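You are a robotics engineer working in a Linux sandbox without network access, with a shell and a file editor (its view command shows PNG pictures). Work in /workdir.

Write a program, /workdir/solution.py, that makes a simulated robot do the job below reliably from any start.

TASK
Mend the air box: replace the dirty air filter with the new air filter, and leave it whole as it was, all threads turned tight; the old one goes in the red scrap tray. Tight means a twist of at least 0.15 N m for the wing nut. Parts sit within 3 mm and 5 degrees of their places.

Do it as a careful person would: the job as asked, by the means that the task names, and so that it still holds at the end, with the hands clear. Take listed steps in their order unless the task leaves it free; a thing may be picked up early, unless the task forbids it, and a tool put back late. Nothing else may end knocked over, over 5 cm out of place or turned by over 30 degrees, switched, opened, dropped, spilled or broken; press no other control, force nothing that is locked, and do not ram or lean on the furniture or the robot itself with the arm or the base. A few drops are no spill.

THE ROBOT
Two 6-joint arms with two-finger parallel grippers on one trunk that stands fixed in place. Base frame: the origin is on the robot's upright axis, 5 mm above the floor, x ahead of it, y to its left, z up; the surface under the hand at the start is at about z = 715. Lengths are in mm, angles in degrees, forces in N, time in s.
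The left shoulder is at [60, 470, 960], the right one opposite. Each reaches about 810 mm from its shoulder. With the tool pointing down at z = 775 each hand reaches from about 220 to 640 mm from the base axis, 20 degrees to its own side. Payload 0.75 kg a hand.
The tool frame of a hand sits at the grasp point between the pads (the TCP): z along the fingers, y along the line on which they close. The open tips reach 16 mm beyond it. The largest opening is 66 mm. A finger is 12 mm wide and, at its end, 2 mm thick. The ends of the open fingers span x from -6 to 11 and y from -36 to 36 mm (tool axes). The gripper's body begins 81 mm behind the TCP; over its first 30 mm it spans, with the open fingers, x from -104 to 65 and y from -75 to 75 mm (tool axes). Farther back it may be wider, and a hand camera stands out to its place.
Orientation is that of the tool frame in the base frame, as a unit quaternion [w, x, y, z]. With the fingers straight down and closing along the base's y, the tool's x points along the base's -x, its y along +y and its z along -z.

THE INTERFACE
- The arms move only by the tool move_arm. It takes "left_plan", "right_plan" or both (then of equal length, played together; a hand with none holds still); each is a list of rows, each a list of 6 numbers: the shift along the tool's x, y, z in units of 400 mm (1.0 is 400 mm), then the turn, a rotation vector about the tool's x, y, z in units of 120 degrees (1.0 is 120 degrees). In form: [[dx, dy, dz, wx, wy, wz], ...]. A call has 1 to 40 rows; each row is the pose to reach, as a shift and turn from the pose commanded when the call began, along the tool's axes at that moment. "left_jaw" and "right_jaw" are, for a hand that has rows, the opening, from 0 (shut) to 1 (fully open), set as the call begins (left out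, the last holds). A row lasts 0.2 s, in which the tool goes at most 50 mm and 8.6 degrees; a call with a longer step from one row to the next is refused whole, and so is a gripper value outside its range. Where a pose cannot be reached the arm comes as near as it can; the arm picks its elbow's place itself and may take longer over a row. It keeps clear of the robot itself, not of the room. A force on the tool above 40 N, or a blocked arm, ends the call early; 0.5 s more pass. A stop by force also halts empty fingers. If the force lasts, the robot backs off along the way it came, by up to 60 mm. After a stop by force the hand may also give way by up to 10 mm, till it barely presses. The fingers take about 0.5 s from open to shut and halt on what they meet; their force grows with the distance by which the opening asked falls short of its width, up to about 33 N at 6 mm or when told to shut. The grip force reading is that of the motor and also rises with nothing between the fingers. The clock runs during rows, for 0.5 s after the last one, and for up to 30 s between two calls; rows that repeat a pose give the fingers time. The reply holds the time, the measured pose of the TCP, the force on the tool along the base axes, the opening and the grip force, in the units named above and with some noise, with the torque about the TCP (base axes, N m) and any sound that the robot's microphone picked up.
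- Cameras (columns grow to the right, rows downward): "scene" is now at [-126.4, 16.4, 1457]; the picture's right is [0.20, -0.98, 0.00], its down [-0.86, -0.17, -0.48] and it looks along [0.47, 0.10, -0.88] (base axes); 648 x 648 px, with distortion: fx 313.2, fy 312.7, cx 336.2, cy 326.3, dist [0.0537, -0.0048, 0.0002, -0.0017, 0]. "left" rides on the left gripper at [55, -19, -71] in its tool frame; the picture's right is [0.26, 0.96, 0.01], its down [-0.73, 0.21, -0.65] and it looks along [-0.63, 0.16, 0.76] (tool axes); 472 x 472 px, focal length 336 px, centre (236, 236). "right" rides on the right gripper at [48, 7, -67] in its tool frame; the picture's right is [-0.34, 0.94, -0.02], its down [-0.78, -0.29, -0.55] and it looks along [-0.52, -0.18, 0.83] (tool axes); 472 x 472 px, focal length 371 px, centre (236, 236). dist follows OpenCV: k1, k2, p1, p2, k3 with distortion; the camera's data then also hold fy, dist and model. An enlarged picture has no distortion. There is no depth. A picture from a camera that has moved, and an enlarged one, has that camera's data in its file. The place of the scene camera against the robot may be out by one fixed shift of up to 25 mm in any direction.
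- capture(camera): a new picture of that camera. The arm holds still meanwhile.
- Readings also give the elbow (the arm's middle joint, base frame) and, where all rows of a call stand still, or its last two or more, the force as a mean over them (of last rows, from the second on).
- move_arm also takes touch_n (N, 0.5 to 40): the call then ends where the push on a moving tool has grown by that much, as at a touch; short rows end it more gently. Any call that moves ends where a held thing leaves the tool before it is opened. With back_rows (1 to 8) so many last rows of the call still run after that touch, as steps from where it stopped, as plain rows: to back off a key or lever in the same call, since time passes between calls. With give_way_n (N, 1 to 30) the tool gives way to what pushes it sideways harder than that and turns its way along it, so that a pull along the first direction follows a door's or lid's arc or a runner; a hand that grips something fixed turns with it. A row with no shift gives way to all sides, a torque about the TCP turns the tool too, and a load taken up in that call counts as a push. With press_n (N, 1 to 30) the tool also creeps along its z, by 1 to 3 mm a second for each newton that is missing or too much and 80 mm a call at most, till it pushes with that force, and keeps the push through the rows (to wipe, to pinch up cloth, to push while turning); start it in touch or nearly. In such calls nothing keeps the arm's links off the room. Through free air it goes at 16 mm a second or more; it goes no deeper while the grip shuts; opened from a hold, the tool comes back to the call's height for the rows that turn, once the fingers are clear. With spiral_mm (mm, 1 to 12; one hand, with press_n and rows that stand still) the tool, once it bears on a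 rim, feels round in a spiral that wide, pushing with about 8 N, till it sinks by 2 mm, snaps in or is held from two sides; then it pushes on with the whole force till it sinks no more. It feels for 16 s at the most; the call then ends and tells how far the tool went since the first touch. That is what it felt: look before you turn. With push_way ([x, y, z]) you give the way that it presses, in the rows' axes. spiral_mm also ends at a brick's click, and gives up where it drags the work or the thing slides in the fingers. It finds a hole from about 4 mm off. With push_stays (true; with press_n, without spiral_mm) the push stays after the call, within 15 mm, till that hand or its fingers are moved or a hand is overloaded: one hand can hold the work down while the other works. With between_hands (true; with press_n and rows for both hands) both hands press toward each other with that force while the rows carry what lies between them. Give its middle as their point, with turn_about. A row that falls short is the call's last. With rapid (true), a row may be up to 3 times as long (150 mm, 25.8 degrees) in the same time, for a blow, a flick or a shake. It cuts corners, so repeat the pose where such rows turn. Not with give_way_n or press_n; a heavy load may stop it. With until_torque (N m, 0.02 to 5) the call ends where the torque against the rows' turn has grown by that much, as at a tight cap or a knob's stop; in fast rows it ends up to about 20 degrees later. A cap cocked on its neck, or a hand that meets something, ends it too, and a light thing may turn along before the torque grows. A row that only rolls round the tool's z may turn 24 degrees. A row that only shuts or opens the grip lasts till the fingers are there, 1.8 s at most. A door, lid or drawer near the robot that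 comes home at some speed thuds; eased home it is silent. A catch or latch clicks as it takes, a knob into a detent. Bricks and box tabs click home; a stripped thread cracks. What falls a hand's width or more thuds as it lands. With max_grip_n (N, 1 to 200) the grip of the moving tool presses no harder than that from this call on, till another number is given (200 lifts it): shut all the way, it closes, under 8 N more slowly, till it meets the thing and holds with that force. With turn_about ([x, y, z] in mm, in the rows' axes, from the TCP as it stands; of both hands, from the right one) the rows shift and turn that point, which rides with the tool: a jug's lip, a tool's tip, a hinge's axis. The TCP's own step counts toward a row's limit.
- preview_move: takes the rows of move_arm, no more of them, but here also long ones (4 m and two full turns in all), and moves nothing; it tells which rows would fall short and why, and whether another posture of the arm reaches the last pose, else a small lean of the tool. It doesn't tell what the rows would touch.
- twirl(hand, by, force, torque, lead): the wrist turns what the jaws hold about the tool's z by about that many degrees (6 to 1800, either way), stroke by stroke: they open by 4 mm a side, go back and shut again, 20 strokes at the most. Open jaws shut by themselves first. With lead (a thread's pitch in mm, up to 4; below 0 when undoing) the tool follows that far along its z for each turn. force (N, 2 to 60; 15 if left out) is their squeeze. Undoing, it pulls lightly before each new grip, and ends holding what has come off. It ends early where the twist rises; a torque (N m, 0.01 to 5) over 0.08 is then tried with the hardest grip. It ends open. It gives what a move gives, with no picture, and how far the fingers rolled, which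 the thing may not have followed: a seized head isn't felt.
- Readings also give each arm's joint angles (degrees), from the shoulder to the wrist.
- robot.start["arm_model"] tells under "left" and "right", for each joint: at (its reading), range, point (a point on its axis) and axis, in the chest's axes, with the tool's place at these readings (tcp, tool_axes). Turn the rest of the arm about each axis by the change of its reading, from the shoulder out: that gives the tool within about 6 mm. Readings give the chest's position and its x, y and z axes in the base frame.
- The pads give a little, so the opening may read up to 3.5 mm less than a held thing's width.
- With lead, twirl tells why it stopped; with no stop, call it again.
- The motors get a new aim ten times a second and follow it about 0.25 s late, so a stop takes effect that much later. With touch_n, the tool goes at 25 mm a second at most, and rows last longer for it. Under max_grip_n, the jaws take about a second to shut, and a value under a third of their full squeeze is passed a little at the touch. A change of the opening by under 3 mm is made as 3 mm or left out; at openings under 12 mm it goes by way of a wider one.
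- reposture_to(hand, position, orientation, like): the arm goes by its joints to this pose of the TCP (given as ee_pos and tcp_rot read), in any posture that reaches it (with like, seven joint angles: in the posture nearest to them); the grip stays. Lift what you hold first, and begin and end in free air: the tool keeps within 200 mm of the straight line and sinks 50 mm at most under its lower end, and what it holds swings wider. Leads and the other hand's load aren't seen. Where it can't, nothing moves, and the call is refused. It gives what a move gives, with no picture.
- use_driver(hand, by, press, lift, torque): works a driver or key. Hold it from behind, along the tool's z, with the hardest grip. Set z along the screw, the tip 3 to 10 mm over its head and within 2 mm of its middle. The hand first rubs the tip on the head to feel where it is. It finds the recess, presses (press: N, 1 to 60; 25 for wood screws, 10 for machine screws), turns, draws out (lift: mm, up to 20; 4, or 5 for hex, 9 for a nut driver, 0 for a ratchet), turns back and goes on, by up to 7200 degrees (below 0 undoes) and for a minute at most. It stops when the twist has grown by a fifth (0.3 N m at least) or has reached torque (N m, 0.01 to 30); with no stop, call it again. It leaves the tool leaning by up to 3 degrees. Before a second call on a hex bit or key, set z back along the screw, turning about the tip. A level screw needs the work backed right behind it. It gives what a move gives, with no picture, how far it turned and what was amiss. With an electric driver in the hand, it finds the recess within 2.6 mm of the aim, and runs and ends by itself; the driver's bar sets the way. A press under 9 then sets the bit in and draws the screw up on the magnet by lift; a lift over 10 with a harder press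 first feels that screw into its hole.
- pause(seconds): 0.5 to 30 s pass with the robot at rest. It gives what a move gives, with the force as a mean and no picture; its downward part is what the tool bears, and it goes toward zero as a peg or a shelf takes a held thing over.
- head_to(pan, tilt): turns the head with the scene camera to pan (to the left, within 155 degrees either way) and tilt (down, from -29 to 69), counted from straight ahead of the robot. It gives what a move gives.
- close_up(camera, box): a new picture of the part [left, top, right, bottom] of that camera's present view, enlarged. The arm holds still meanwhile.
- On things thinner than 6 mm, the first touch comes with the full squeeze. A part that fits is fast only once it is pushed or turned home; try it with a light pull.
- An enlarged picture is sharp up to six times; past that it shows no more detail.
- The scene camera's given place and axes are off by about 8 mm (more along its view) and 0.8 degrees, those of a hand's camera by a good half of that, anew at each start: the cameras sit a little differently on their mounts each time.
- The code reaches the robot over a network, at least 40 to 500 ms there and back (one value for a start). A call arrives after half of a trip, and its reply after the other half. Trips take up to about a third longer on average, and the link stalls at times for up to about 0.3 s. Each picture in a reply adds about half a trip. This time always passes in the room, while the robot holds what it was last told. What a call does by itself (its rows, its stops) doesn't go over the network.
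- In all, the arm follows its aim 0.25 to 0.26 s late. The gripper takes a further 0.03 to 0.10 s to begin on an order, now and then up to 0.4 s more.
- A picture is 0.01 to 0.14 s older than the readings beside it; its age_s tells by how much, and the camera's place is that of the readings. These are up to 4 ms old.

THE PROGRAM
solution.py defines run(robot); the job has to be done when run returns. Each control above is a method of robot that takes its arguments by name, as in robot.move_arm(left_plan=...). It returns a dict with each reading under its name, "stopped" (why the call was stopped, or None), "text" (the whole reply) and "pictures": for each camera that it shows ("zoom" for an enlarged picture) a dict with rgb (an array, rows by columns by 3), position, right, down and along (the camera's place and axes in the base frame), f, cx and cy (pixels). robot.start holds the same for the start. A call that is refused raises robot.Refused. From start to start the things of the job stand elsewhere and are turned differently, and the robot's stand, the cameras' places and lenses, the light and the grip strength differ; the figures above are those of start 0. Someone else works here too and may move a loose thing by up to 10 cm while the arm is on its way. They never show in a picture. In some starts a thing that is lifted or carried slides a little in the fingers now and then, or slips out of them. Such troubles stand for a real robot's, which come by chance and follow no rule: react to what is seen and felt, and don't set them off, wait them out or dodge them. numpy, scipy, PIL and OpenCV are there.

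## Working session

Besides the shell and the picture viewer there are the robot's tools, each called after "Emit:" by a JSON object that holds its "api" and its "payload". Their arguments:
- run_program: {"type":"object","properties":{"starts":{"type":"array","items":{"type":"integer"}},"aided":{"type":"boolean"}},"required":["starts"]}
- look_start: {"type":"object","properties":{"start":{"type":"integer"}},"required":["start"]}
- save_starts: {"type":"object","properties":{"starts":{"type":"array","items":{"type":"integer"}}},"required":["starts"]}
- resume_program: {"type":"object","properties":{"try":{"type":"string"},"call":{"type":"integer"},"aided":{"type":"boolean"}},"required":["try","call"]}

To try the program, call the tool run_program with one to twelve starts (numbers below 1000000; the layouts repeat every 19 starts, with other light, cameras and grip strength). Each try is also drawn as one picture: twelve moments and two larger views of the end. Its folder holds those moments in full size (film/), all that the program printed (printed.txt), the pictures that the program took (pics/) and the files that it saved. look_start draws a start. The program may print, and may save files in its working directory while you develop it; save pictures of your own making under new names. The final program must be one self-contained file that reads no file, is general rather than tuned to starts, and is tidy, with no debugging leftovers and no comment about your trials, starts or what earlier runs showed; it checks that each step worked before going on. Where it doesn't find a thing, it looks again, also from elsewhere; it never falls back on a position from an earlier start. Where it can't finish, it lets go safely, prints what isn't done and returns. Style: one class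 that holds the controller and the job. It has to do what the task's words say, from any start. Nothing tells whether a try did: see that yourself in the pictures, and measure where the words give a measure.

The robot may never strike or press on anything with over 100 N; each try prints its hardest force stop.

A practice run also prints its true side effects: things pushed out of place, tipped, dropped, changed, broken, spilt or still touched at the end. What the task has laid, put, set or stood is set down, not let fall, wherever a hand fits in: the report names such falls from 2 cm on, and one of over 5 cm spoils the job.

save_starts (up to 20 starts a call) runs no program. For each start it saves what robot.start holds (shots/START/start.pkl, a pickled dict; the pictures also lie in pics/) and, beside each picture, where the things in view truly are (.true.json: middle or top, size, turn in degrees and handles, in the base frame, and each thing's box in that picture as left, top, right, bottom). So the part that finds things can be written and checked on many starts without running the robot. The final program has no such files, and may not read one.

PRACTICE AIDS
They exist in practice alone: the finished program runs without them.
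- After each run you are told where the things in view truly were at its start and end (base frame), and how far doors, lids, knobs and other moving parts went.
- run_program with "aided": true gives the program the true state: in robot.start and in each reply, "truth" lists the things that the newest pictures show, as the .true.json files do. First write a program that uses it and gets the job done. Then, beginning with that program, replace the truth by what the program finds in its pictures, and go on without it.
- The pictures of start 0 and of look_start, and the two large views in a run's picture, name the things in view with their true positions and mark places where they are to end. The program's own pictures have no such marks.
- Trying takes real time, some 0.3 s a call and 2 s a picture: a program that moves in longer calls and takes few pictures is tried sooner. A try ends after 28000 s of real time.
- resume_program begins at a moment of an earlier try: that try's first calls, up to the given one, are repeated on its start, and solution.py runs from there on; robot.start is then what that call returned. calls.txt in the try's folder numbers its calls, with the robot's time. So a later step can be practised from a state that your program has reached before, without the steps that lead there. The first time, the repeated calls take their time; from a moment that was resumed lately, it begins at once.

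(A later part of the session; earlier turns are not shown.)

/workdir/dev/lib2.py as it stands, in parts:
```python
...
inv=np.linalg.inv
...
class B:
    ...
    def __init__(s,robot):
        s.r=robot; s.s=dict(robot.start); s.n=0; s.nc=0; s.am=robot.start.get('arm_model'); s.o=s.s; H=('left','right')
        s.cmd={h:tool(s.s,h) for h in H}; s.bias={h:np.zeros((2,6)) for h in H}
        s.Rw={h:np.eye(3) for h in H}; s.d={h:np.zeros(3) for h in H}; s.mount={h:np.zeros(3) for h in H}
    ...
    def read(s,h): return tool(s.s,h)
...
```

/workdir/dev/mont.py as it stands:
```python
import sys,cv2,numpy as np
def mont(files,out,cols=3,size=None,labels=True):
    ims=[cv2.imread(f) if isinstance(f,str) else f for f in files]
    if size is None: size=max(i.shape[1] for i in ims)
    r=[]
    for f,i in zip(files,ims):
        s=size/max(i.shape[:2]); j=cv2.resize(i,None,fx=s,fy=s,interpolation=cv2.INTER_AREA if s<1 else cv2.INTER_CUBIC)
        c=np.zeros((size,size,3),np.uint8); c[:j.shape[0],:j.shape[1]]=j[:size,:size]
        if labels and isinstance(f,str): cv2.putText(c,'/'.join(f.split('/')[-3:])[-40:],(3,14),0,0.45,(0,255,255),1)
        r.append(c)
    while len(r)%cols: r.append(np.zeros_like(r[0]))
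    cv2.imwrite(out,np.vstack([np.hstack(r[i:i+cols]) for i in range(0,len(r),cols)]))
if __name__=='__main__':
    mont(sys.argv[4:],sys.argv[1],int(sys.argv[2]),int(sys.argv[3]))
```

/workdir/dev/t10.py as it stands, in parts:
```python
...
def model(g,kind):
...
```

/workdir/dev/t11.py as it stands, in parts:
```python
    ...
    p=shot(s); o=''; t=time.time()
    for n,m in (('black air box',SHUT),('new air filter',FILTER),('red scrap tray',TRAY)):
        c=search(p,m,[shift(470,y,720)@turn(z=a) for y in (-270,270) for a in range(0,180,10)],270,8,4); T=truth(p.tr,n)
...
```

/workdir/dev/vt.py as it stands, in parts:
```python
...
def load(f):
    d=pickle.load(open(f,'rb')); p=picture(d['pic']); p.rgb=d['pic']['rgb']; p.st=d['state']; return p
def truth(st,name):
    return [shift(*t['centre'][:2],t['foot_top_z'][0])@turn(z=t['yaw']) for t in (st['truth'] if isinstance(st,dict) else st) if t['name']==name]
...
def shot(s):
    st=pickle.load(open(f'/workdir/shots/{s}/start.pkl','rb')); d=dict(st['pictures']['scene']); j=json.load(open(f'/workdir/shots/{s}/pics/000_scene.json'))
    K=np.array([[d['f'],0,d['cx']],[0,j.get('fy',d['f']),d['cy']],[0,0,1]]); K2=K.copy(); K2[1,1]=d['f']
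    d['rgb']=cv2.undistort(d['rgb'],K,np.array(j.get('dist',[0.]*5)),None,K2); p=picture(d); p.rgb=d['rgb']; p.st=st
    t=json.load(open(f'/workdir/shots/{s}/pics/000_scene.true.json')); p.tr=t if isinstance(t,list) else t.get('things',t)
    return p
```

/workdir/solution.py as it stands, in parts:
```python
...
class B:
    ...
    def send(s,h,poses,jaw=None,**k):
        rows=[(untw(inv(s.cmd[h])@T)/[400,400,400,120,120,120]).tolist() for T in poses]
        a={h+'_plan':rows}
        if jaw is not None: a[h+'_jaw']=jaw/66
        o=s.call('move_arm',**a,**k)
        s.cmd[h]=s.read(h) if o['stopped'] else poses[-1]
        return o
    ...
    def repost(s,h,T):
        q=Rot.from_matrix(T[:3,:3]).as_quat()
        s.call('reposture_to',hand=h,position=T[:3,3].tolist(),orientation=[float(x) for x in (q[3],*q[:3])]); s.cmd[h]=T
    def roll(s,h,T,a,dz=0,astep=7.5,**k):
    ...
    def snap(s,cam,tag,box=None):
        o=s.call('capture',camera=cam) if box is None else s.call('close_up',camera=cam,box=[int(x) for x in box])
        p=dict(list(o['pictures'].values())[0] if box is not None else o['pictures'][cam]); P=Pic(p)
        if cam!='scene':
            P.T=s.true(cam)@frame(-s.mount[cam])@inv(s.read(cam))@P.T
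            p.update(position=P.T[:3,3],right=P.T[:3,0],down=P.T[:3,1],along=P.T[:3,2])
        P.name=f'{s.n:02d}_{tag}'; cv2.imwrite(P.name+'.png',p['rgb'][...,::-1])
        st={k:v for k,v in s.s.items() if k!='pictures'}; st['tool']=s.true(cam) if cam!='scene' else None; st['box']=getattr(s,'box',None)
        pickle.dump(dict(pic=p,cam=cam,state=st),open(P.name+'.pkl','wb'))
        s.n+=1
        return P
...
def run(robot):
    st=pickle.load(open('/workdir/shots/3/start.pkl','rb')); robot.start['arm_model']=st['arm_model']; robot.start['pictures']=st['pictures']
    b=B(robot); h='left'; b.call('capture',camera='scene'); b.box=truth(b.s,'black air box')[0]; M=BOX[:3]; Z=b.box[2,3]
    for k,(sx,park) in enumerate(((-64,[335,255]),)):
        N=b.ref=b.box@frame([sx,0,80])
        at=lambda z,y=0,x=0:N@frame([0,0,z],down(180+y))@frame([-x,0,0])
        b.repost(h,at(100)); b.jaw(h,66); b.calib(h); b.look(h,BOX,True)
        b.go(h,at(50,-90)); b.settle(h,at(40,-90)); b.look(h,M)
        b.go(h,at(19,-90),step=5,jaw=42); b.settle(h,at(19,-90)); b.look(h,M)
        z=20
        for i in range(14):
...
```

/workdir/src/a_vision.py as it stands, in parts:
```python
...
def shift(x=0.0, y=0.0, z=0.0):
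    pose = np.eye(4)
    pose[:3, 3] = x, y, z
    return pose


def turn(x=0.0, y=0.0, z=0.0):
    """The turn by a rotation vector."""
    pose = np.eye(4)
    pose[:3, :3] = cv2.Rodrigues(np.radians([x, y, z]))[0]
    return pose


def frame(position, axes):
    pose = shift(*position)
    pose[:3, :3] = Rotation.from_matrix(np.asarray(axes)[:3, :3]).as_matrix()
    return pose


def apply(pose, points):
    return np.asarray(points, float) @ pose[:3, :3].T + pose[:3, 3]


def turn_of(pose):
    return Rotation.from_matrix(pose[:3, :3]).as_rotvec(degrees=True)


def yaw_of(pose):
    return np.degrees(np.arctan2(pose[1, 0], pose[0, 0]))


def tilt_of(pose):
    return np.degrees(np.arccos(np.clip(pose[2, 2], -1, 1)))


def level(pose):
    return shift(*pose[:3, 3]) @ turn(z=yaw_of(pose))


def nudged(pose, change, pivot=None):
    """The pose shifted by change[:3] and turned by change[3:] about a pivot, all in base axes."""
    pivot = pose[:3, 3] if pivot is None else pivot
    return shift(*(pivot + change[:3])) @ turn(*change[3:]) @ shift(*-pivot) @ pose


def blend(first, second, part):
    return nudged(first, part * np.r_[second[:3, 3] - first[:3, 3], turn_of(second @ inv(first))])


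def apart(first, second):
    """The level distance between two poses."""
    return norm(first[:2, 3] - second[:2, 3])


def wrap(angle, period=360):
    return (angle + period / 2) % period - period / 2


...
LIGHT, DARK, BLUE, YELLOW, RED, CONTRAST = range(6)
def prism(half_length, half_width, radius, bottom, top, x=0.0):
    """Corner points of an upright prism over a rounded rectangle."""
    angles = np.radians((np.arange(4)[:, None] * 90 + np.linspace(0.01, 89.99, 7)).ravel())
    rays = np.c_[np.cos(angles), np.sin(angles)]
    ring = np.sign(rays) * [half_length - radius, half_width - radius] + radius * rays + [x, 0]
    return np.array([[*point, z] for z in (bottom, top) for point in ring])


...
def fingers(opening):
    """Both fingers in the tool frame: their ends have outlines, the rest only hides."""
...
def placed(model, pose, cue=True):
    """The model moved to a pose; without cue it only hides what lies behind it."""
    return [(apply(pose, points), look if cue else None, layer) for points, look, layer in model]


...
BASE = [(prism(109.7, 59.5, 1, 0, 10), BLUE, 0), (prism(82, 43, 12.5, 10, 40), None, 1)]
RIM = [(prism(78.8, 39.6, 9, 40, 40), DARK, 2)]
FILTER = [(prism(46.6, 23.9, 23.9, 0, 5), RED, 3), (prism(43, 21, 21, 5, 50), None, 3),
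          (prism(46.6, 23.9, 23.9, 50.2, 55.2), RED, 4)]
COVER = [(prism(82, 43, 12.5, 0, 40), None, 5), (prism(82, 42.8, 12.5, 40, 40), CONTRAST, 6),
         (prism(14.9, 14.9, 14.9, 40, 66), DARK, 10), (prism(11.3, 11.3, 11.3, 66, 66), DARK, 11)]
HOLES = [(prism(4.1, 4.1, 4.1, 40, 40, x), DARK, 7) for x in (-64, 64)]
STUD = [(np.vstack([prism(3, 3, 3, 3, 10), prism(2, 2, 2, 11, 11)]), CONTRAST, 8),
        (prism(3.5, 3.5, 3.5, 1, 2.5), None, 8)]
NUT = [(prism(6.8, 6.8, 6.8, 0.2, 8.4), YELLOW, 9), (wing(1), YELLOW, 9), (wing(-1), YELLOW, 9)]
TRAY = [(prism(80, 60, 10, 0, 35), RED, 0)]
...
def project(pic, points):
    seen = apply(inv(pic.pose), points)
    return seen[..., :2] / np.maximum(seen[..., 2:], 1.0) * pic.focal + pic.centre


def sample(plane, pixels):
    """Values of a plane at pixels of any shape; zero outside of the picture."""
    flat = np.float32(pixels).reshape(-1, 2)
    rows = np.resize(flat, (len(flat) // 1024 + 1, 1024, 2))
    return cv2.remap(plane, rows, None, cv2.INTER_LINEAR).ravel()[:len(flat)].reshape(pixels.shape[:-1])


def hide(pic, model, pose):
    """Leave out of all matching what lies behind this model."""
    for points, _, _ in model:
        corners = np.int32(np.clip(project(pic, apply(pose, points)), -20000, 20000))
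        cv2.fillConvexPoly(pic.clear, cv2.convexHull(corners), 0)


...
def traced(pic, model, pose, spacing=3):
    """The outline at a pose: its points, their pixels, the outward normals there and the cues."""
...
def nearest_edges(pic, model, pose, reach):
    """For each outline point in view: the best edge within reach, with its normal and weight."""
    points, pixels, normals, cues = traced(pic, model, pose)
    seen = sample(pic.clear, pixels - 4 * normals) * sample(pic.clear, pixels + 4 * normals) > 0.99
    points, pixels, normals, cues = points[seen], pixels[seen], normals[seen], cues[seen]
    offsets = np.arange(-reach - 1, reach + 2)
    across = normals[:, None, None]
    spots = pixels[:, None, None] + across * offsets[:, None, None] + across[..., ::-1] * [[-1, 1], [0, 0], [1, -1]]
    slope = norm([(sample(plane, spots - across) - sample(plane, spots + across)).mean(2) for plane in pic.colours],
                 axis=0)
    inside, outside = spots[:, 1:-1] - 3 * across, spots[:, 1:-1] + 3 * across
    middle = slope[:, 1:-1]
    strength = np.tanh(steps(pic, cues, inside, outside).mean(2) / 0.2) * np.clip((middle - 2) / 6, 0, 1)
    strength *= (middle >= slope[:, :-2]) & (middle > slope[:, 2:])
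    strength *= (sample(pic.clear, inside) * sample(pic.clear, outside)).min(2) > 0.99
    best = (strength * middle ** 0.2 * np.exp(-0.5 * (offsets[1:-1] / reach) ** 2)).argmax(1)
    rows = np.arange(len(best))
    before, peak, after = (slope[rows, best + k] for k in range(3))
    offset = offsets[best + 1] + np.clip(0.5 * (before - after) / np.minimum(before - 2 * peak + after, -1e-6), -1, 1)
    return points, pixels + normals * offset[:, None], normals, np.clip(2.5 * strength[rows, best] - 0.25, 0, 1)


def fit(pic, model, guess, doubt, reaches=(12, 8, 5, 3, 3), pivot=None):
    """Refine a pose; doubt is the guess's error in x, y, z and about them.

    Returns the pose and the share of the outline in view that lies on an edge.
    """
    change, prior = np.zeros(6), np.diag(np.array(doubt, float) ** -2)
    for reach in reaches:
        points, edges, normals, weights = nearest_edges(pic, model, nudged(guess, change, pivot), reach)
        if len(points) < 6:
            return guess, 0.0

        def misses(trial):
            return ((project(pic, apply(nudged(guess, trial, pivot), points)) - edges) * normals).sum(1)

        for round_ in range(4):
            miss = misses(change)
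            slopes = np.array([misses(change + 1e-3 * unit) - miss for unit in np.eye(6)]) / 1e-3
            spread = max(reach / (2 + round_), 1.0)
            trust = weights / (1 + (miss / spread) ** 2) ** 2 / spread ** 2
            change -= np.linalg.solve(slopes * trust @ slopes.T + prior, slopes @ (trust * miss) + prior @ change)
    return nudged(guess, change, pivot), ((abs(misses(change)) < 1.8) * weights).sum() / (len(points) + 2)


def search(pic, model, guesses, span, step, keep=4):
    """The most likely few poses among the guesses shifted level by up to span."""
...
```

View /workdir/dev/m1.png

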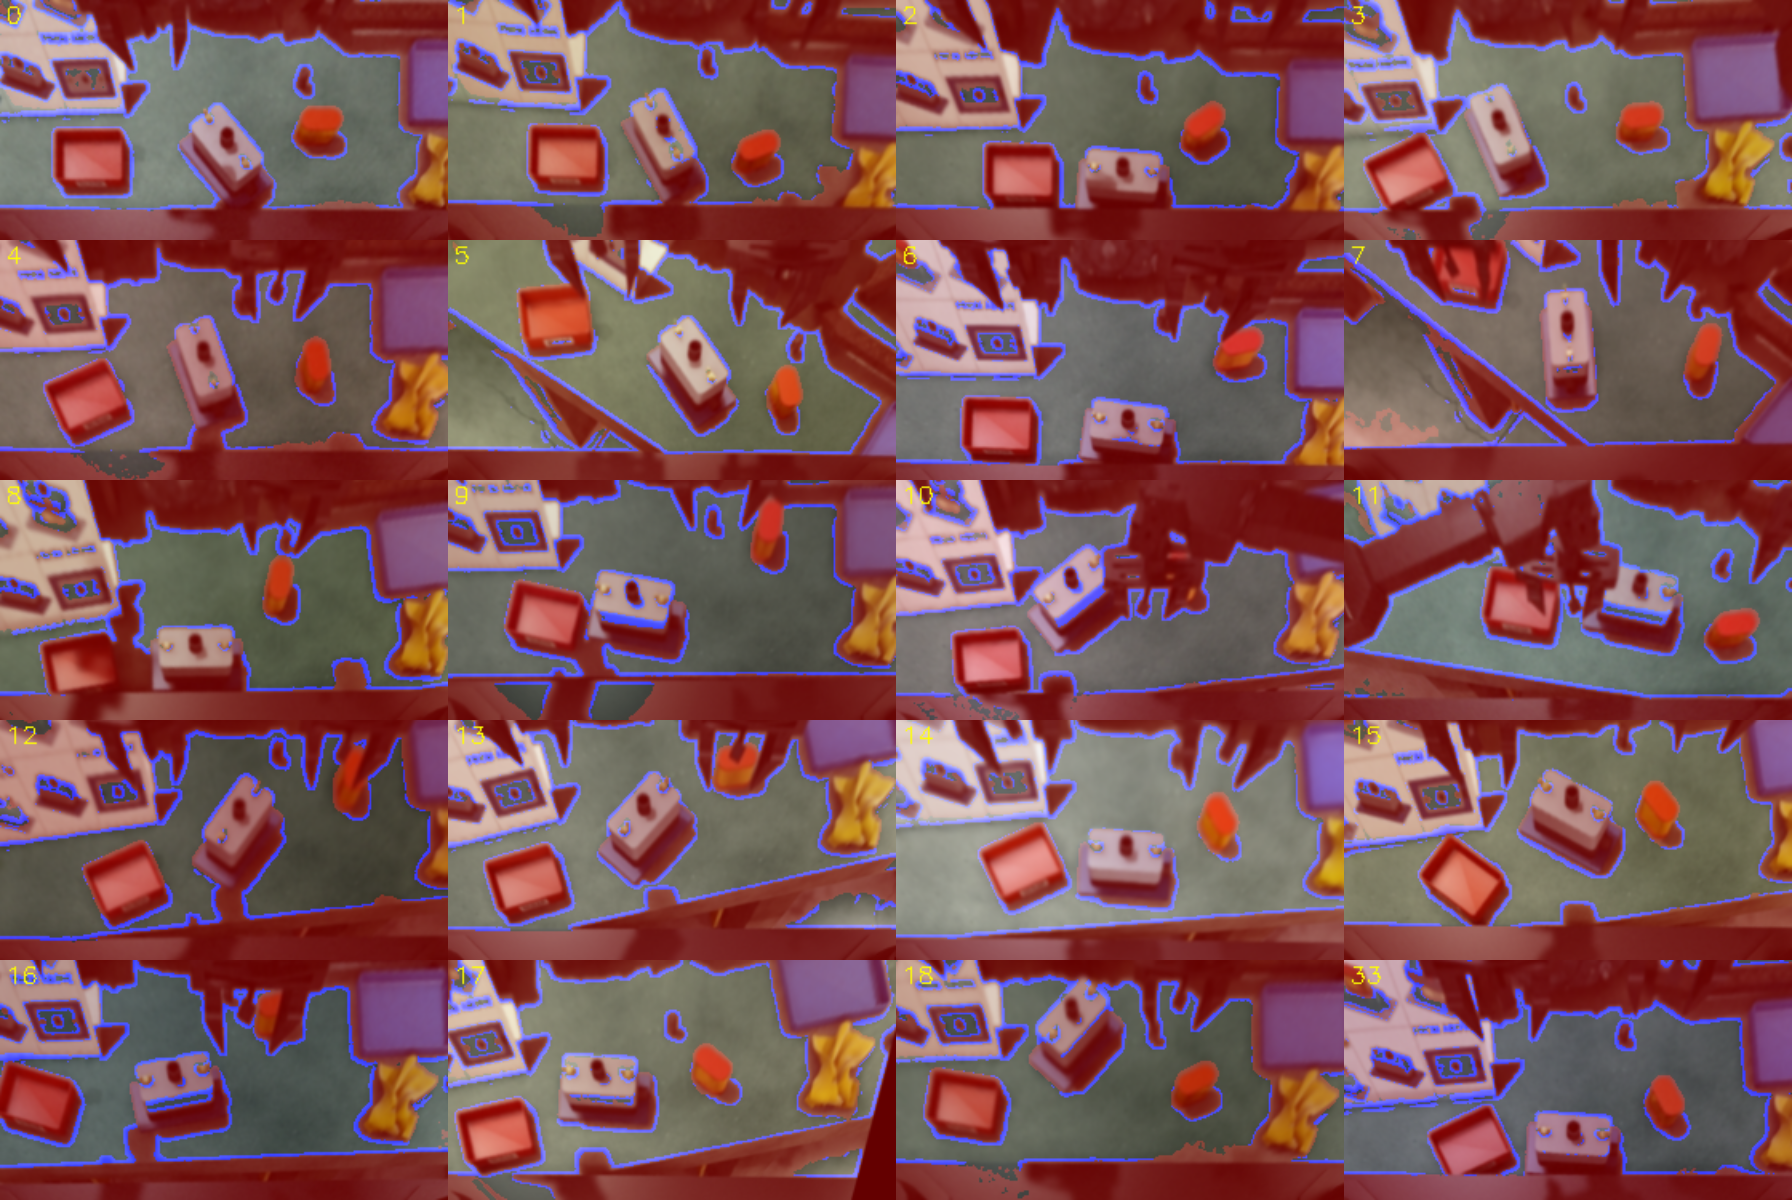

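```bash
cd /workdir; df -h . | tail -1; ls runs/011_start3/pics | head -4; python3 - <<'E'
import pickle
st=pickle.load(open('shots/3/start.pkl','rb')); m=st['arm_model']['right']
for k,v in m.items(): print(k,v)
print([k for k in st])
s=open('src/a_vision.py').read()
s=s.replace('''def fit(pic, model, guess, doubt, reaches=(12, 8, 5, 3, 3), pivot=None):''','''def fit(pic, model, guess, doubt, reaches=(8, 5, 3, 3)):''').replace("nudged(guess, change, pivot)","nudged(guess, change)").replace("nudged(guess, trial, pivot)","nudged(guess, trial)")
s=s.replace('''    return nudged(guess, change), ((abs(misses(change)) < 1.8) * weights).sum() / (len(points) + 2)''','''    expected = max(len(points) + 2, len(traced(pic, model, guess)[0]) / 4)
    return nudged(guess, change), ((abs(misses(change)) < 1.8) * weights).sum() / expected''')
s=s.replace('''    offsets = np.arange(-reach - 1, reach + 2)
''','''    if not seen.any():
        return points, pixels, normals, cues
    offsets = np.arange(-reach - 1, reach + 2)
''')
s+='''

def match(pic, model, guesses, span, step, doubt):
    """The best fitting pose near the guesses, and its quality."""
    scale = pic.focal / norm(guesses[0][:3, 3] - pic.pose[:3, 3])
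    reaches = [reach for reach in (20, 12) if reach < 3 * step * scale] + [8, 5, 3, 3]
    starts = guesses[:1] + search(pic, model, guesses, span, step)
    return max((fit(pic, model, start, doubt, reaches) for start in starts), key=lambda result: result[1])


def turned(pose, most, step):
    """The pose itself and its turns about the upright, by up to most either way."""
    return [nudged(pose, np.r_[0, 0, 0, 0, 0, yaw]) for yaw in sorted(np.arange(-most, most + 1, step), key=abs)]


# ---------------------------------------------------------------- arm kinematics

DOWN = turn(y=180)
JOINTS = [0, 1, 3, 4, 5, 6]  # the third of the seven readings is no joint
TOOL_LENGTH = 199.7          # from the wrist to the TCP
EASY_REACH, FULL_REACH = 590, 599  # from the shoulder to the wrist
ROLL_LIMIT = 170


def forward(arm, angles):
    """The tool's pose at these joint angles, and its Jacobian."""
    chain, axes, pivots = arm.chest, [], []
    for joint, angle in zip(JOINTS, angles):
        axis, pivot = np.array(arm.model["axis"][joint]), np.array(arm.model["point"][joint])
        axes.append(chain[:3, :3] @ axis)
        pivots.append(apply(chain, pivot))
        chain = chain @ shift(*pivot) @ turn(*(axis / norm(axis) * (angle - arm.model["at"][joint]))) @ shift(*-pivot)
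    pose = chain @ arm.tip
    return pose, np.radians(np.c_[np.cross(axes, pose[:3, 3] - pivots), TOOL_LENGTH * np.array(axes)].T)


def backward(arm, pose, angles):
    """The joint angles for a pose, next to the given ones."""
    for _ in range(30):
        reached, jacobian = forward(arm, angles)
        miss = np.r_[(pose - reached)[:3, 3], TOOL_LENGTH * np.radians(turn_of(pose @ inv(reached)))]
        if norm(miss) < 0.01:
            break
        change = np.linalg.solve(jacobian.T @ jacobian + 1e-3 * np.eye(6), jacobian.T @ miss)
        angles = angles + change * min(1, 10 / abs(change).max())
    return angles


def lag(arm, angles, ways):
    """Where weight and friction leave each joint against its aim, after moving down (-1) or up (1)."""
    upper, fore = np.sin(np.radians([angles[1] + 11.3, angles[1] + angles[2]])) - [0, 1]
    falling = arm.bias[0] + [-0.13, -1.59 - 1.67 * upper - 0.72 * fore, -0.8, -0.15, -0.24, -0.17]
    rising = arm.bias[1] + [0.13, 0.07 - 0.41 * upper - 0.12 * fore, 0.03, 0.16, 0.28, 0.13]
    return (falling + rising + ways * (rising - falling)) / 2


def lean_of(pose):
    """The smallest turn that takes the upright to the pose's z."""
    axis = np.cross([0, 0, 1], pose[:3, 2])
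    return axis / (norm(axis) + 1e-12) * tilt_of(pose)


def stance(arm, pose):
    """A tool pose as the wrist's place from the shoulder, its bearing, the lean and the roll against the bearing."""
    wrist = apply(pose, [0, 0, -TOOL_LENGTH]) - arm.shoulder
    bearing, lean = np.degrees(np.arctan2(wrist[1], wrist[0])), lean_of(pose @ DOWN)
    return wrist, bearing, lean, wrap(yaw_of(turn(*-lean) @ pose @ DOWN) - bearing)


def within_reach(arm, pose, pivot=None):
    """The pose, leaned toward the shoulder about a pivot as far as the arm needs."""
    for _ in range(240):
        wrist = stance(arm, pose)[0]
        if norm(wrist) <= FULL_REACH:
            break
        pose = nudged(pose, np.r_[0, 0, 0, wrist[1], -wrist[0], 0] * 0.25 / norm(wrist[:2]), pivot)
    return pose


def path(arm, start, goal, pace):
    """Poses on which the wrist goes straight and rolls the way that avoids its limit."""
    (wrist, bearing, lean, roll), (wrist_end, bearing_end, lean_end, roll_end) = stance(arm, start), stance(arm, goal)
    swing = wrap(bearing_end - bearing) + np.clip(roll_end, -ROLL_LIMIT - 3, ROLL_LIMIT + 3) - roll
    count = int(max(norm((goal - start)[:3, 3]) / pace, abs(swing) / 7, norm(lean_end - lean) / 3)) + 1
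    return [shift(*(arm.shoulder + wrist + part * (wrist_end - wrist))) @ turn(*(lean + part * (lean_end - lean)))
            @ turn(z=bearing + roll + part * swing) @ DOWN @ shift(z=TOOL_LENGTH)
            for part in np.arange(1, count + 1) / count]


# ---------------------------------------------------------------- the table from above

CELL = 5
GRID = np.dstack(np.meshgrid(np.arange(0, 850, CELL), np.arange(-750, 750, CELL)))


def cells(points):
    return (np.asarray(points)[..., :2] - GRID[0, 0]) / CELL


def footprint(points):
    patch = np.zeros(GRID.shape[:2], np.uint8)
    return cv2.fillConvexPoly(patch, cv2.convexHull(np.int32(cells(points).round())), 1) > 0


def grown(chart, margin):
    size = 2 * round(margin / CELL) + 1
    return cv2.dilate(np.float32(chart), cv2.getStructuringElement(cv2.MORPH_ELLIPSE, (size, size)))
'''
open('src/a_vision.py','w').write(s)
E
```

```text
/dev/vda        252G  1.9G   80G   3% /
158_scene.json
158_scene.png
161_left.json
161_left.png
at [56.4, 41.42, 0.0, 33.35, -0.03, 106.15, 56.33]
range [[-175.0, 175.0], [-104.0, 70.0], [0.0, 0.0], [2.0, 178.0], [-175.0, 175.0], [-105.0, 126.0], [-175.0, 175.0]]
point [[60.0, -470.0, -48.0], [60.0, -470.0, 0.0], [60.0, -470.0, 0.0], [194.5, -267.5, 185.6], [301.3, -106.8, 238.1], [354.7, -26.4, 264.4], [353.8, -27.8, 159.7]]
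axis [[0.0, 0.0, 1.0], [-0.8329, 0.5534, 0.0], [0.0, 0.0, 0.0], [-0.8329, 0.5534, 0.0], [0.5339, 0.8037, 0.2627], [-0.8329, 0.5535, -0.0005], [-0.0084, -0.0136, -0.9999]]
slides [False, False, False, False, False, False, False]
tcp [353.1, -29.1, 64.7]
tool_axes [[-1.0, -0.0003, 0.0076], [-0.0004, 0.9999, -0.0136], [-0.0076, -0.0136, -0.9999]]
['stopped', 'text', 'time', 'left_ee_pos', 'left_tcp_rot', 'left_wrist_force', 'left_ft_torque', 'left_opening', 'left_finger_force', 'left_joint angles', 'left_elbow', 'right_ee_pos', 'right_tcp_rot', 'right_wrist_force', 'right_ft_torque', 'right_opening', 'right_finger_force', 'right_joint angles', 'right_elbow', 'chest position', 'chest axes', 'head pan, tilt', 'pictures', 'arm_model']
```

```bash
cd /workdir; cat > src/b_job.py <<'E'


# ---------------------------------------------------------------- the job

GOOD_FIT = 0.55
IMPOSSIBLE = 5000     # cost of a pose that the arm cannot take
PAD_CENTRE = 4.5      # the pads lie this far along the tool's x from the roll axis
THREAD = 6            # turns, and mm, from a nut's first bite to its seat
TIGHT = 0.33          # N m as read; covers the wrist's friction on top of the twist asked for
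HAND = np.array([[x, y, z] for z, xs, ys in ((16, (5,), (-30, 30)), (-20, (-12, 18), (-45, 45)), (-55, (70,), (-25, 25)),
                                             (-81, (-104, -50, 0, 65), (-75, -25, 25, 75))) for x in xs for y in ys])


def thing(name, model, room, **traits):
    """What is known of a thing.

    room: half sizes of the table that it takes up, with the fingers. seat: its pose in the box.
    catch: how far over the seat it stops if it misses. grip: the pads' pose on it. width, gap: the
    opening on and around it. where: "box", "table", "tray", "hand", or None if it has to be sought.
    """
    return SimpleNamespace(name=name, model=model, room=prism(*room, 10, 0, 0), pose=None, spot=None, **traits)


class AirBoxRepair:
    def __init__(self, robot):
        self.robot = robot
        self.state = dict(robot.start)
        self.arms = [self.new_arm(name) for name in ("left", "right")]
        self.arm = self.arms[0]
        self.held = self.hold = None  # the thing in the hand and its pose in the tool frame
        self.scene_shift = np.eye(4)  # from what the scene camera sees to what the hands see
        self.overview = self.table = self.tall = None
        self.box = thing("air box", BASE, (115, 65), where="table", grip=shift(z=100), width=30, gap=66)
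        self.tray = thing("scrap tray", TRAY, (85, 65), where="table")
        self.cover = thing("cover", COVER + HOLES, (90, 51), where="box", seat=shift(z=40), catch=14,
                           grip=shift(z=60), width=30, gap=60, leans=[0])
        self.old, self.new = self.filters = [
            thing(name, FILTER, (55, 42), where=where, seat=shift(z=14), catch=6,
                  grip=shift(z=48), width=47, gap=66, leans=[0, -7, 7, -14, 14])
            for name, where in (("dirty filter", "box"), ("new filter", "table"))]
        self.nuts = [thing(name, NUT, (40, 20), where="box", seat=shift(x, 0, 80 + THREAD), catch=5,
                           grip=shift(z=20.5) @ turn(z=90), width=30, gap=44, leans=[0])
                     for name, x in (("first wing nut", 64), ("second wing nut", -64))]
        self.parts = [*self.filters, self.cover, *self.nuts]
        self.things = [self.box, self.tray, *self.parts]

    # ------------------------------------------------------------ moving an arm

    def new_arm(self, name):
        """skew: the tool's true turn against its readings. mount: the camera's shift against its data."""
        model = self.state["arm_model"][name]
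        chest = shift(*self.state["chest position"])
        shoulder = apply(chest, model["point"][1])
        return SimpleNamespace(name=name, model=model, chest=chest, shoulder=shoulder,
                               tip=frame(model["tcp"], np.transpose(model["tool_axes"])),
                               rest=shift(*(shoulder + [190, 30 * np.sign(shoulder[1]), 90])) @ DOWN,
                               command=None, bias=np.zeros((2, 6)), skew=np.eye(4), mount=np.eye(4), out=False)

    def call(self, control, **arguments):
        reply = getattr(self.robot, control)(**arguments)
        self.state.update(reply)
        return reply

    def reading(self, key):
        return self.state[f"{self.arm.name}_{key}"]

    def read_pose(self):
        return frame(self.reading("ee_pos"), Rotation.from_quat(np.roll(self.reading("tcp_rot"), -1)).as_matrix())

    def joints(self):
        return backward(self.arm, self.read_pose(), np.array(self.reading("joint angles"))[JOINTS])

    def tool(self):
        """Where the tool truly is."""
        return frame(self.reading("ee_pos"), self.arm.skew @ self.read_pose())

    def as_read(self, pose):
        return frame(pose[:3, 3], self.arm.skew.T @ pose)

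    def reachable(self, pose, pivot=None):
        pose = within_reach(self.arm, self.as_read(pose), pivot)
        return frame(pose[:3, 3], self.arm.skew @ pose)

    def play(self, rows, **options):
        """Run rows given in mm and degrees, and notice if the held thing gets lost."""
        arm = self.arm
        options[f"{arm.name}_plan"] = (np.array(rows) / [400, 400, 400, 120, 120, 120]).tolist()
        stopped = self.call("move_arm", **options)["stopped"]
        arm.command = self.read_pose() if stopped else arm.command @ shift(*rows[-1][:3]) @ turn(*rows[-1][3:])
        if self.held and (self.reading("opening") < 2 or "left the tool" in (stopped or "")):
            lost, self.held = self.held, None
            lost.pose, lost.where = self.tool() @ self.hold, None
            raise LookupError(f"the {lost.name} slipped out of the fingers")
        return stopped

    def command(self, poses):
        """Send the arm's aim through these poses."""
        aims = [self.arm.command]
        for pose in poses:
            step = inv(aims[-1]) @ pose
            count = int(max(norm(step[:3, 3]) / 48, norm(turn_of(step)) / 8)) + 1
            aims += [blend(aims[-1], pose, part) for part in np.arange(1, count + 1) / count]
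        for first in range(1, len(aims), 22):
            rows = inv(self.arm.command) @ np.array(aims[first:first + 22])
            stopped = self.play([np.r_[row[:3, 3], turn_of(row)] for row in rows])
            if stopped:
                raise LookupError(f"the arm was stopped: {stopped}")

    def move(self, goal, pace=30, learn=False):
        """Move the tool, aiming each joint ahead by its lag. In free air it can learn from the miss."""
        arm, course = self.arm, [self.joints()]
        for pose in path(arm, self.read_pose(), within_reach(arm, self.as_read(goal)), pace):
            course.append(backward(arm, pose, course[-1]))
        slack = [0.02, 0.025, 0.04, 0.06, 0.06, 0.1]
        ways = np.sign(course[-1] - course[0]) * (abs(course[-1] - course[0]) > slack)
        last, aims = course[0], []
        for angles in course[1:]:
            moving = abs(angles - last) > slack
            ways, last = np.where(moving, np.sign(angles - last), ways), np.where(moving, angles, last)
            if not aims:
                aims.append(course[0] + lag(arm, angles, ways))
            aims.append(angles + lag(arm, angles, ways))
        self.command([forward(arm, angles)[0] for angles in aims + aims[-1:]])
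        if learn:
            arm.bias += np.clip(course[-1] - self.joints(), -0.6, 0.6) * np.where([ways < 0, ways > 0], 0.45, 0.2)

    def settle(self, goal, tolerance=1.0, pace=10):
        goal = self.reachable(goal)
        for _ in range(8):
            miss = inv(goal) @ self.tool()
            if norm(miss[:3, 3] * [1, 1, 0.6]) < tolerance and norm(turn_of(miss)) < tolerance:
                return
            self.move(goal, pace, learn=True)

    def lower(self, goal, press=0):
        """Sink in short stages till press beyond the goal or a touch; returns the height left."""
        height = (self.tool() - goal)[2, 3]
        for aim in np.linspace(height, -press, int(abs(height + press) / 9) + 2)[1:]:
            self.move(shift(z=aim) @ goal, 2.5)
            height = (self.tool() - goal)[2, 3]
            if height - aim > 4:
                break
        return height

    def travel(self, goal, pace=30):
        """Go up, across and down, no higher than it takes to clear what lies on the way."""
        start, goal = self.tool(), self.reachable(goal)
        load = placed(self.held.model, self.hold) if self.held else []
        points = np.vstack([HAND[:2]] + [part[0] for part in load])
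        poses = [start] + path(self.arm, start, goal, 50)
        sweep = grown(footprint(np.vstack([apply(pose, points) for pose in poses])), 15) > 0
        hang = max(pose[2, 3] - apply(pose, points)[:, 2].min() for pose in poses)
        height = self.heights()[sweep].max() + hang + 15
        if start[2, 3] < height - 4:
            self.move(shift(z=height - start[2, 3]) @ start, pace / 3)
        self.move(shift(z=max(height - goal[2, 3], 0)) @ goal, pace)

    def ease(self):
        """Aim where the tool is, so that the arm pushes no way."""
        angles = self.joints()
        self.command([forward(self.arm, angles + lag(self.arm, angles, 0))[0]])

    def spin(self, angle, pace=23, **options):
        """Roll the wrist alone; positive is anticlockwise from above."""
        count = int(np.ceil(abs(angle) / pace)) or 1
        return self.play([[0, 0, 0, 0, 0, -angle * k / count] for k in range(1, count + 1)], **options)

    def jaws(self, opening):
        self.play([[0.0] * 6], **{f"{self.arm.name}_jaw": opening / 66})

    def roll(self, pose):
        return stance(self.arm, self.as_read(pose))[3]

    def porch(self):
        """A high pose between the arm's rest and the work."""
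        way = self.box.pose[:2, 3] - self.arm.shoulder[:2]
        return shift(*(self.arm.shoulder + [*(380 * way / norm(way)), 70])) @ DOWN

    def stow(self):
        """Take the arm to its rest, out of the scene camera's view and of the other arm's way."""
        arm = self.arm
        if arm.out:
            self.travel(self.porch(), 40)
        if arm.out or arm.command is None:
            self.call("reposture_to", hand=arm.name, position=arm.rest[:3, 3].tolist(), orientation=[0, 0, 1, 0])
            arm.command, arm.out = arm.rest, False

    def use(self, arm):
        if arm is not self.arm:
            self.stow()
            self.arm = arm
        if not arm.out:
            arm.out = True
            self.move(self.porch(), 40)

    # ------------------------------------------------------------ looking

    def scene_picture(self, pose=None, span=150):
        """An enlargement around a pose, or the whole view."""
        size = self.robot.start["pictures"]["scene"]["rgb"].shape[0]
        middle, half = np.full(2, size / 2), size / 2
        if pose is not None:
            half = np.clip(span * self.overview.focal / norm((pose - self.overview.pose)[:3, 3]), size / 12, half)
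            middle = np.clip(project(self.overview, pose[:3, 3] + [0, 0, 30]), half, size - half)
        reply = self.call("close_up", camera="scene", box=[int(edge) for edge in (*(middle - half), *(middle + half))])
        pic = picture(reply["pictures"]["zoom"])
        pic.pose = self.scene_shift @ pic.pose
        return pic

    def hand_picture(self, mask=True):
        pic = picture(self.call("capture", camera=self.arm.name)["pictures"][self.arm.name])
        pic.pose = self.tool() @ self.arm.mount @ inv(self.read_pose()) @ pic.pose
        if mask:
            hide(pic, fingers(self.reading("opening")), self.tool())
        return pic

    def model_of(self, item):
        if item is not self.box:
            return item.model
        model = BASE + INSIDE
        for part in (*self.filters, self.cover):
            model += placed(part.model, part.seat) if part.where == "box" else []
        for nut in self.nuts:
            model += placed(NUT[:1] if nut.where == "box" else STUD, nut.seat @ shift(z=-THREAD))
        return model

    def note(self, item, pose):
        """Keep a thing's pose; what is on the box goes with the box."""
        item.pose = pose
        for part in self.parts:
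            if item is self.box and part.where == "box":
                part.pose = pose @ part.seat

    def sight(self, item, span=8, spin=6, tilt=2.0, pic=None):
        """Find a thing near its known pose with the hand's camera.

        The things stand level, so a small tilt in the picture is the hand's own.
        """
        pic = pic or self.hand_picture()
        step = min(1.5 + span / 12, 2.5 if item.model is NUT else 6)
        pose, quality = match(pic, self.model_of(item), turned(item.pose, spin, 15 if item.model is NUT else 6),
                              span, step, [6, 6, 3 + span / 8, tilt, tilt, 6])
        if quality < GOOD_FIT:
            return False
        if tilt >= 1 and tilt_of(pose) < (10 if item is self.box else 3.5):
            change = np.r_[0, 0, 0, -lean_of(pose)]
            pose, pic.pose = (nudged(seen, change, self.tool()[:3, 3]) for seen in (pose, pic.pose))
            self.arm.skew = nudged(self.arm.skew, change)
        self.note(item, pose)
        return True

    def expect(self, item, span=8, spin=6, tilt=2.0):
        """Sight a thing, further afield if it has been moved."""
        pic = self.hand_picture()
        for other in self.parts:
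            if other is not item and other.model is item.model and other.where:
                hide(pic, [(prism(*(other.model[-1][0].max(0)[:2] + 8), 5, 0, other.grip[2, 3]), None, 0)], other.pose)
        if not (self.sight(item, span, spin, tilt, pic) or self.sight(item, 120, 90, tilt, pic)):
            item.where = None
            raise LookupError(f"the {item.name} is not where it was")
        return pic

    def sight_hold(self):
        """See how the held thing sits in the fingers."""
        pic, guess = self.hand_picture(), self.tool() @ self.hold
        pose, quality = match(pic, self.held.model, turned(guess, 4, 4), 5, 1.5, [3, 3, 3, 3, 3, 4])
        if quality < 0.75:
            slides = [self.tool() @ shift(z=sink) @ turn(y=tip) @ self.hold
                      for sink in (0, 4, 8, 12) for tip in range(-24, 25, 6)]
            pose, quality = max((pose, quality), match(pic, self.held.model, slides, 12, 2, [4, 4, 4, 6, 6, 6]),
                                key=lambda result: result[1])
        if quality >= GOOD_FIT:
            self.hold = inv(self.tool()) @ pose
        return pic

    def view_box(self, heading=None, span=15, spin=6):
        """Look at the whole box from over one of its ends."""
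        headings = [self.box.pose @ turn(z=yaw) for yaw in (0, 180)] if heading is None else [heading]
        views = [self.reachable(each @ shift(z=190) @ DOWN @ shift(x=35), each[:3, 3]) for each in headings]
        self.travel(min(views, key=lambda view: abs(self.roll(view))))
        return self.expect(self.box, span, spin)

    def spot_by_scene(self, item, pic, guesses, span, step):
        """Search a scene picture for a thing, and check the likely places in enlargements."""
        model, best = self.model_of(item), (None, GOOD_FIT)
        for guess in search(pic, model, guesses, span, step):
            found = match(self.scene_picture(guess), model, turned(guess, 12, 6), 25, min(step, 3), [8, 8, 12, 0.1, 0.1, 8])
            best = max(best, found, key=lambda result: result[1])
            if best[1] > 0.72:
                break
        if best[0] is not None:
            self.note(item, best[0])
        return best[0] is not None

    def survey(self):
        """With the arms aside, find the things and the free table."""
        for self.arm in self.arms:
            self.stow()
        table_z = self.arm.shoulder[2] - 240
        guesses = [shift(470, y, table_z) @ turn(z=yaw) for y in (-270, 270) for yaw in range(0, 180, 10)]
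        wanted = (self.box, self.new, self.tray)
        for pan, tilt in ((0, 55), (25, 48), (-25, 48)):
            self.call("head_to", pan=pan, tilt=tilt)
            self.overview = self.scene_picture()
            missing = [item.name for item in wanted if not self.spot_by_scene(item, self.overview, guesses, 270, 8)]
            if not missing:
                break
        else:
            raise RuntimeError(f"cannot find the {' and the '.join(missing)}")
        for item in wanted:
            self.note(item, level(item.pose))
        self.chart_table()
        seen = self.box.pose
        for arm in sorted(self.arms, key=lambda each: -norm(each.shoulder - seen[:3, 3])):
            self.calibrate(arm, yaw_of(seen))
        self.scene_shift = shift(*(self.box.pose - seen)[:3, 3])
        for item in (self.new, self.tray, self.overview):
            item.pose = self.scene_shift @ item.pose
        self.chart_table()

    def calibrate(self, arm, box_yaw):
        """Place the hand's camera by the fingertips in its picture, and level and align the hand by the box."""
        self.use(arm)
        self.jaws(66)
        best = (np.eye(4), 0.0)
        bearing = stance(arm, self.box.pose @ DOWN)[1]
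        for roll in (0, 70, -70, 140):
            view = shift(*self.box.pose[:3, 3]) @ turn(z=bearing + roll) @ shift(z=175) @ DOWN @ shift(x=50)
            self.travel(self.reachable(view, self.box.pose[:3, 3]))
            pose, quality = match(self.hand_picture(mask=False), fingers(self.reading("opening")),
                                  [self.tool() @ shift(z=depth) for depth in range(-14, 15, 2)], 15, 1,
                                  [5, 5, 5, 0.005, 0.005, 0.005])
            best = max(best, (inv(pose) @ self.tool(), quality), key=lambda result: result[1])
            if quality > 0.85:
                break
        arm.mount = shift(*best[0][:3, 3])
        self.view_box(span=50, spin=12)
        change = np.r_[0, 0, 0, 0, 0, wrap(box_yaw - yaw_of(self.box.pose))]
        arm.skew = nudged(arm.skew, change)
        self.note(self.box, nudged(self.box.pose, change, self.tool()[:3, 3]))

    def find(self, item):
        """Seek a thing that has been dropped or moved."""
        self.stow()
        floor = shift(*item.pose[:2, 3], self.box.pose[2, 3]) @ turn(z=yaw_of(item.pose))
        step = 2.5 if item.model is NUT else 6
        for span in (130, 300):
            if self.spot_by_scene(item, self.scene_picture(floor, span + 60), turned(floor, 90, 10), span, step):
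                item.where = "table"
                return
        raise RuntimeError(f"cannot find the {item.name}")

    # ------------------------------------------------------------ planning

    def chart_table(self):
        """Chart the bare table: the smooth area around the box, and what the box hides or shades of it."""
        pic = self.overview
        pixels = project(pic, np.dstack([GRID, np.full(GRID.shape[:2], self.box.pose[2, 3])]))

        def behind(item):
            screen = SimpleNamespace(**{**vars(pic), "clear": np.ones_like(pic.clear)})
            hide(screen, self.model_of(item), item.pose)
            hidden = sample(1 - screen.clear, pixels) > 0.5
            return grown(hidden, 20) + grown(footprint(apply(item.pose, item.room)), 40) > 0

        shades = cv2.GaussianBlur(np.dstack([sample(pic.planes[cue], pixels) for cue in (LIGHT, RED, BLUE)]), (0, 0), 0.8)
        smooth = cv2.morphologyEx(shades, cv2.MORPH_GRADIENT, np.ones((3, 3))).max(2) < 0.13
        near_box = behind(self.box)
        labels = cv2.connectedComponents(np.uint8(smooth), connectivity=4)[1]
        ring = smooth & ~near_box & (grown(near_box, 60) > 0) & (GRID[..., 0] > 250)
        bare = labels == np.bincount(labels[ring]).argmax()
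        self.table = bare | near_box & footprint(np.vstack([GRID[bare], apply(self.box.pose, self.box.room)[:, :2]]))
        unknown = ~(self.table | behind(self.tray) | behind(self.new)) & (np.cumsum(bare, 1) > 0)
        self.tall = grown(grown(~unknown, 30) == 0, 30) > 0

    def heights(self, planning=False):
        """A chart of how high things reach; for planning, with large strange things and with things yet to be parked."""
        table_z = self.box.pose[2, 3]
        chart = np.where(self.table, table_z, table_z + 45)
        chart[GRID[..., 0] < 190] = self.arm.shoulder[2] - 125  # the robot's deck
        if planning:
            chart[self.tall] = table_z + 180
        for item in self.things:
            poses = [item.pose] * (item.where in ("box", "table", "tray"))
            for pose in poses + [item.spot] * (planning and item is self.cover and item.spot is not None):
                for points, _, _ in placed(self.model_of(item), pose):
                    chart = np.maximum(chart, footprint(points) * points[:, 2].max())
        return np.float32(chart)

    def grasps(self, item):
        """The tool poses on a thing, in its own frame."""
        ahead = 1.0 if item.model is NUT else PAD_CENTRE
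        return [item.grip @ turn(z=flip) @ DOWN @ turn(y=lean) @ shift(x=-ahead) for lean in item.leans for flip in (0, 180)]

    @staticmethod
    def strain(arm, tools, heights, may_lean=False):
        """What each tool pose costs in stretch, roll, lean and nearness to other things."""
        axes = arm.skew[:3, :3].T @ tools[:, :3, :3]
        wrists = tools[:, :3, 3] - TOOL_LENGTH * axes[:, :, 2] - arm.shoulder
        excess = norm(wrists + [0, 0, 20], axis=1) - EASY_REACH
        rolls = abs(wrap(np.degrees(np.arctan2(-axes[:, 1, 0], -axes[:, 0, 0]) - np.arctan2(wrists[:, 1], wrists[:, 0]))))
        points = HAND @ tools[:, :3, :3].transpose(0, 2, 1) + tools[:, None, :3, 3]
        crowding = np.clip(sample(heights, cells(points[:, 6:])) + 10 - points[:, 6:, 2], 0, 25).sum(1)
        leans = np.degrees(np.arccos(np.clip(-tools[:, 2, 2], -1, 1)))
        return (0.5 * np.maximum(excess + 50, 0) + 10 * np.maximum(excess, 0) + 0.05 * rolls + 4 * leans + 3 * crowding
                + IMPOSSIBLE * ((excess > (110 if may_lean else 0)) | (excess < -380) | (rolls > ROLL_LIMIT - 10)))

    def free_spots(self, item, near, arms):
        """Poses on the bare table with room for a thing and about within these arms' reach, and their costs."""
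        free = self.table.copy()
        for other in self.things:
            reserved = other.spot is not None and not (other.model is item.model is FILTER)
            for pose in ([other.pose] * (other.where == "table") + [other.spot] * reserved) * (other is not item):
                free &= ~footprint(apply(pose, other.room))
        clearance = cv2.distanceTransform(np.uint8(free), cv2.DIST_L2, 3) * CELL
        places = GRID[::2, ::2]
        stretch = np.max([norm(places - arm.shoulder[:2], axis=2) for arm in arms], axis=0)
        found = []
        for yaw in range(0, 180, 15):
            corners = np.int32(np.round(apply(turn(z=yaw), item.room)[:, :2] / CELL) + 24)
            shape = cv2.fillConvexPoly(np.zeros((49, 49), np.uint8), cv2.convexHull(corners), 1)
            margin = cv2.erode(clearance, shape)[::2, ::2]
            cost = (0.2 * norm(places - near[:2, 3], axis=2) + 2 * np.maximum(30 - margin, 0)
                    + 0.3 * np.maximum(stretch - 540, 0))
            usable = (margin > 0) & (stretch < EASY_REACH + 3.5 * max(item.leans))
            found += [(price, *place, yaw) for price, place in zip(cost[usable], places[usable])]
        found = sorted(found)[:1500]
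        poses = [shift(x, y, self.box.pose[2, 3]) @ turn(z=yaw + flip) for _, x, y, yaw in found for flip in (0, 180)]
        return np.reshape(poses, (-1, 4, 4)), np.repeat([entry[0] for entry in found], 2)

    def route(self, item, where):
        """The arm, grasp and goal that take a thing to a place, or to the table for another grasp to go on from.

        Returns these and the kind of place of that goal.
        """
        heights = grown(self.heights(planning=True), 15)
        options = list(itertools.product(self.arms, self.grasps(item)))

        def costs(choices, poses, may_lean=False):
            return np.array([self.strain(arm, np.array(poses) @ grasp, heights, may_lean) for arm, grasp in choices])

        if item is self.held:
            source, starts, taking = self.tool() @ self.hold, [(self.arm, inv(self.hold))], np.zeros((1, 1))
        else:
            source, starts, taking = item.pose, options, costs(options, [item.pose], item.where != "box")

        def cheapest(poses, extra, kind):
            swings = np.degrees(np.arccos(np.clip(np.array(poses)[:, :3, 0] @ source[:3, 0], -1, 1)))
            total = taking + costs(starts, poses, kind == "tray") + 0.1 * swings + extra
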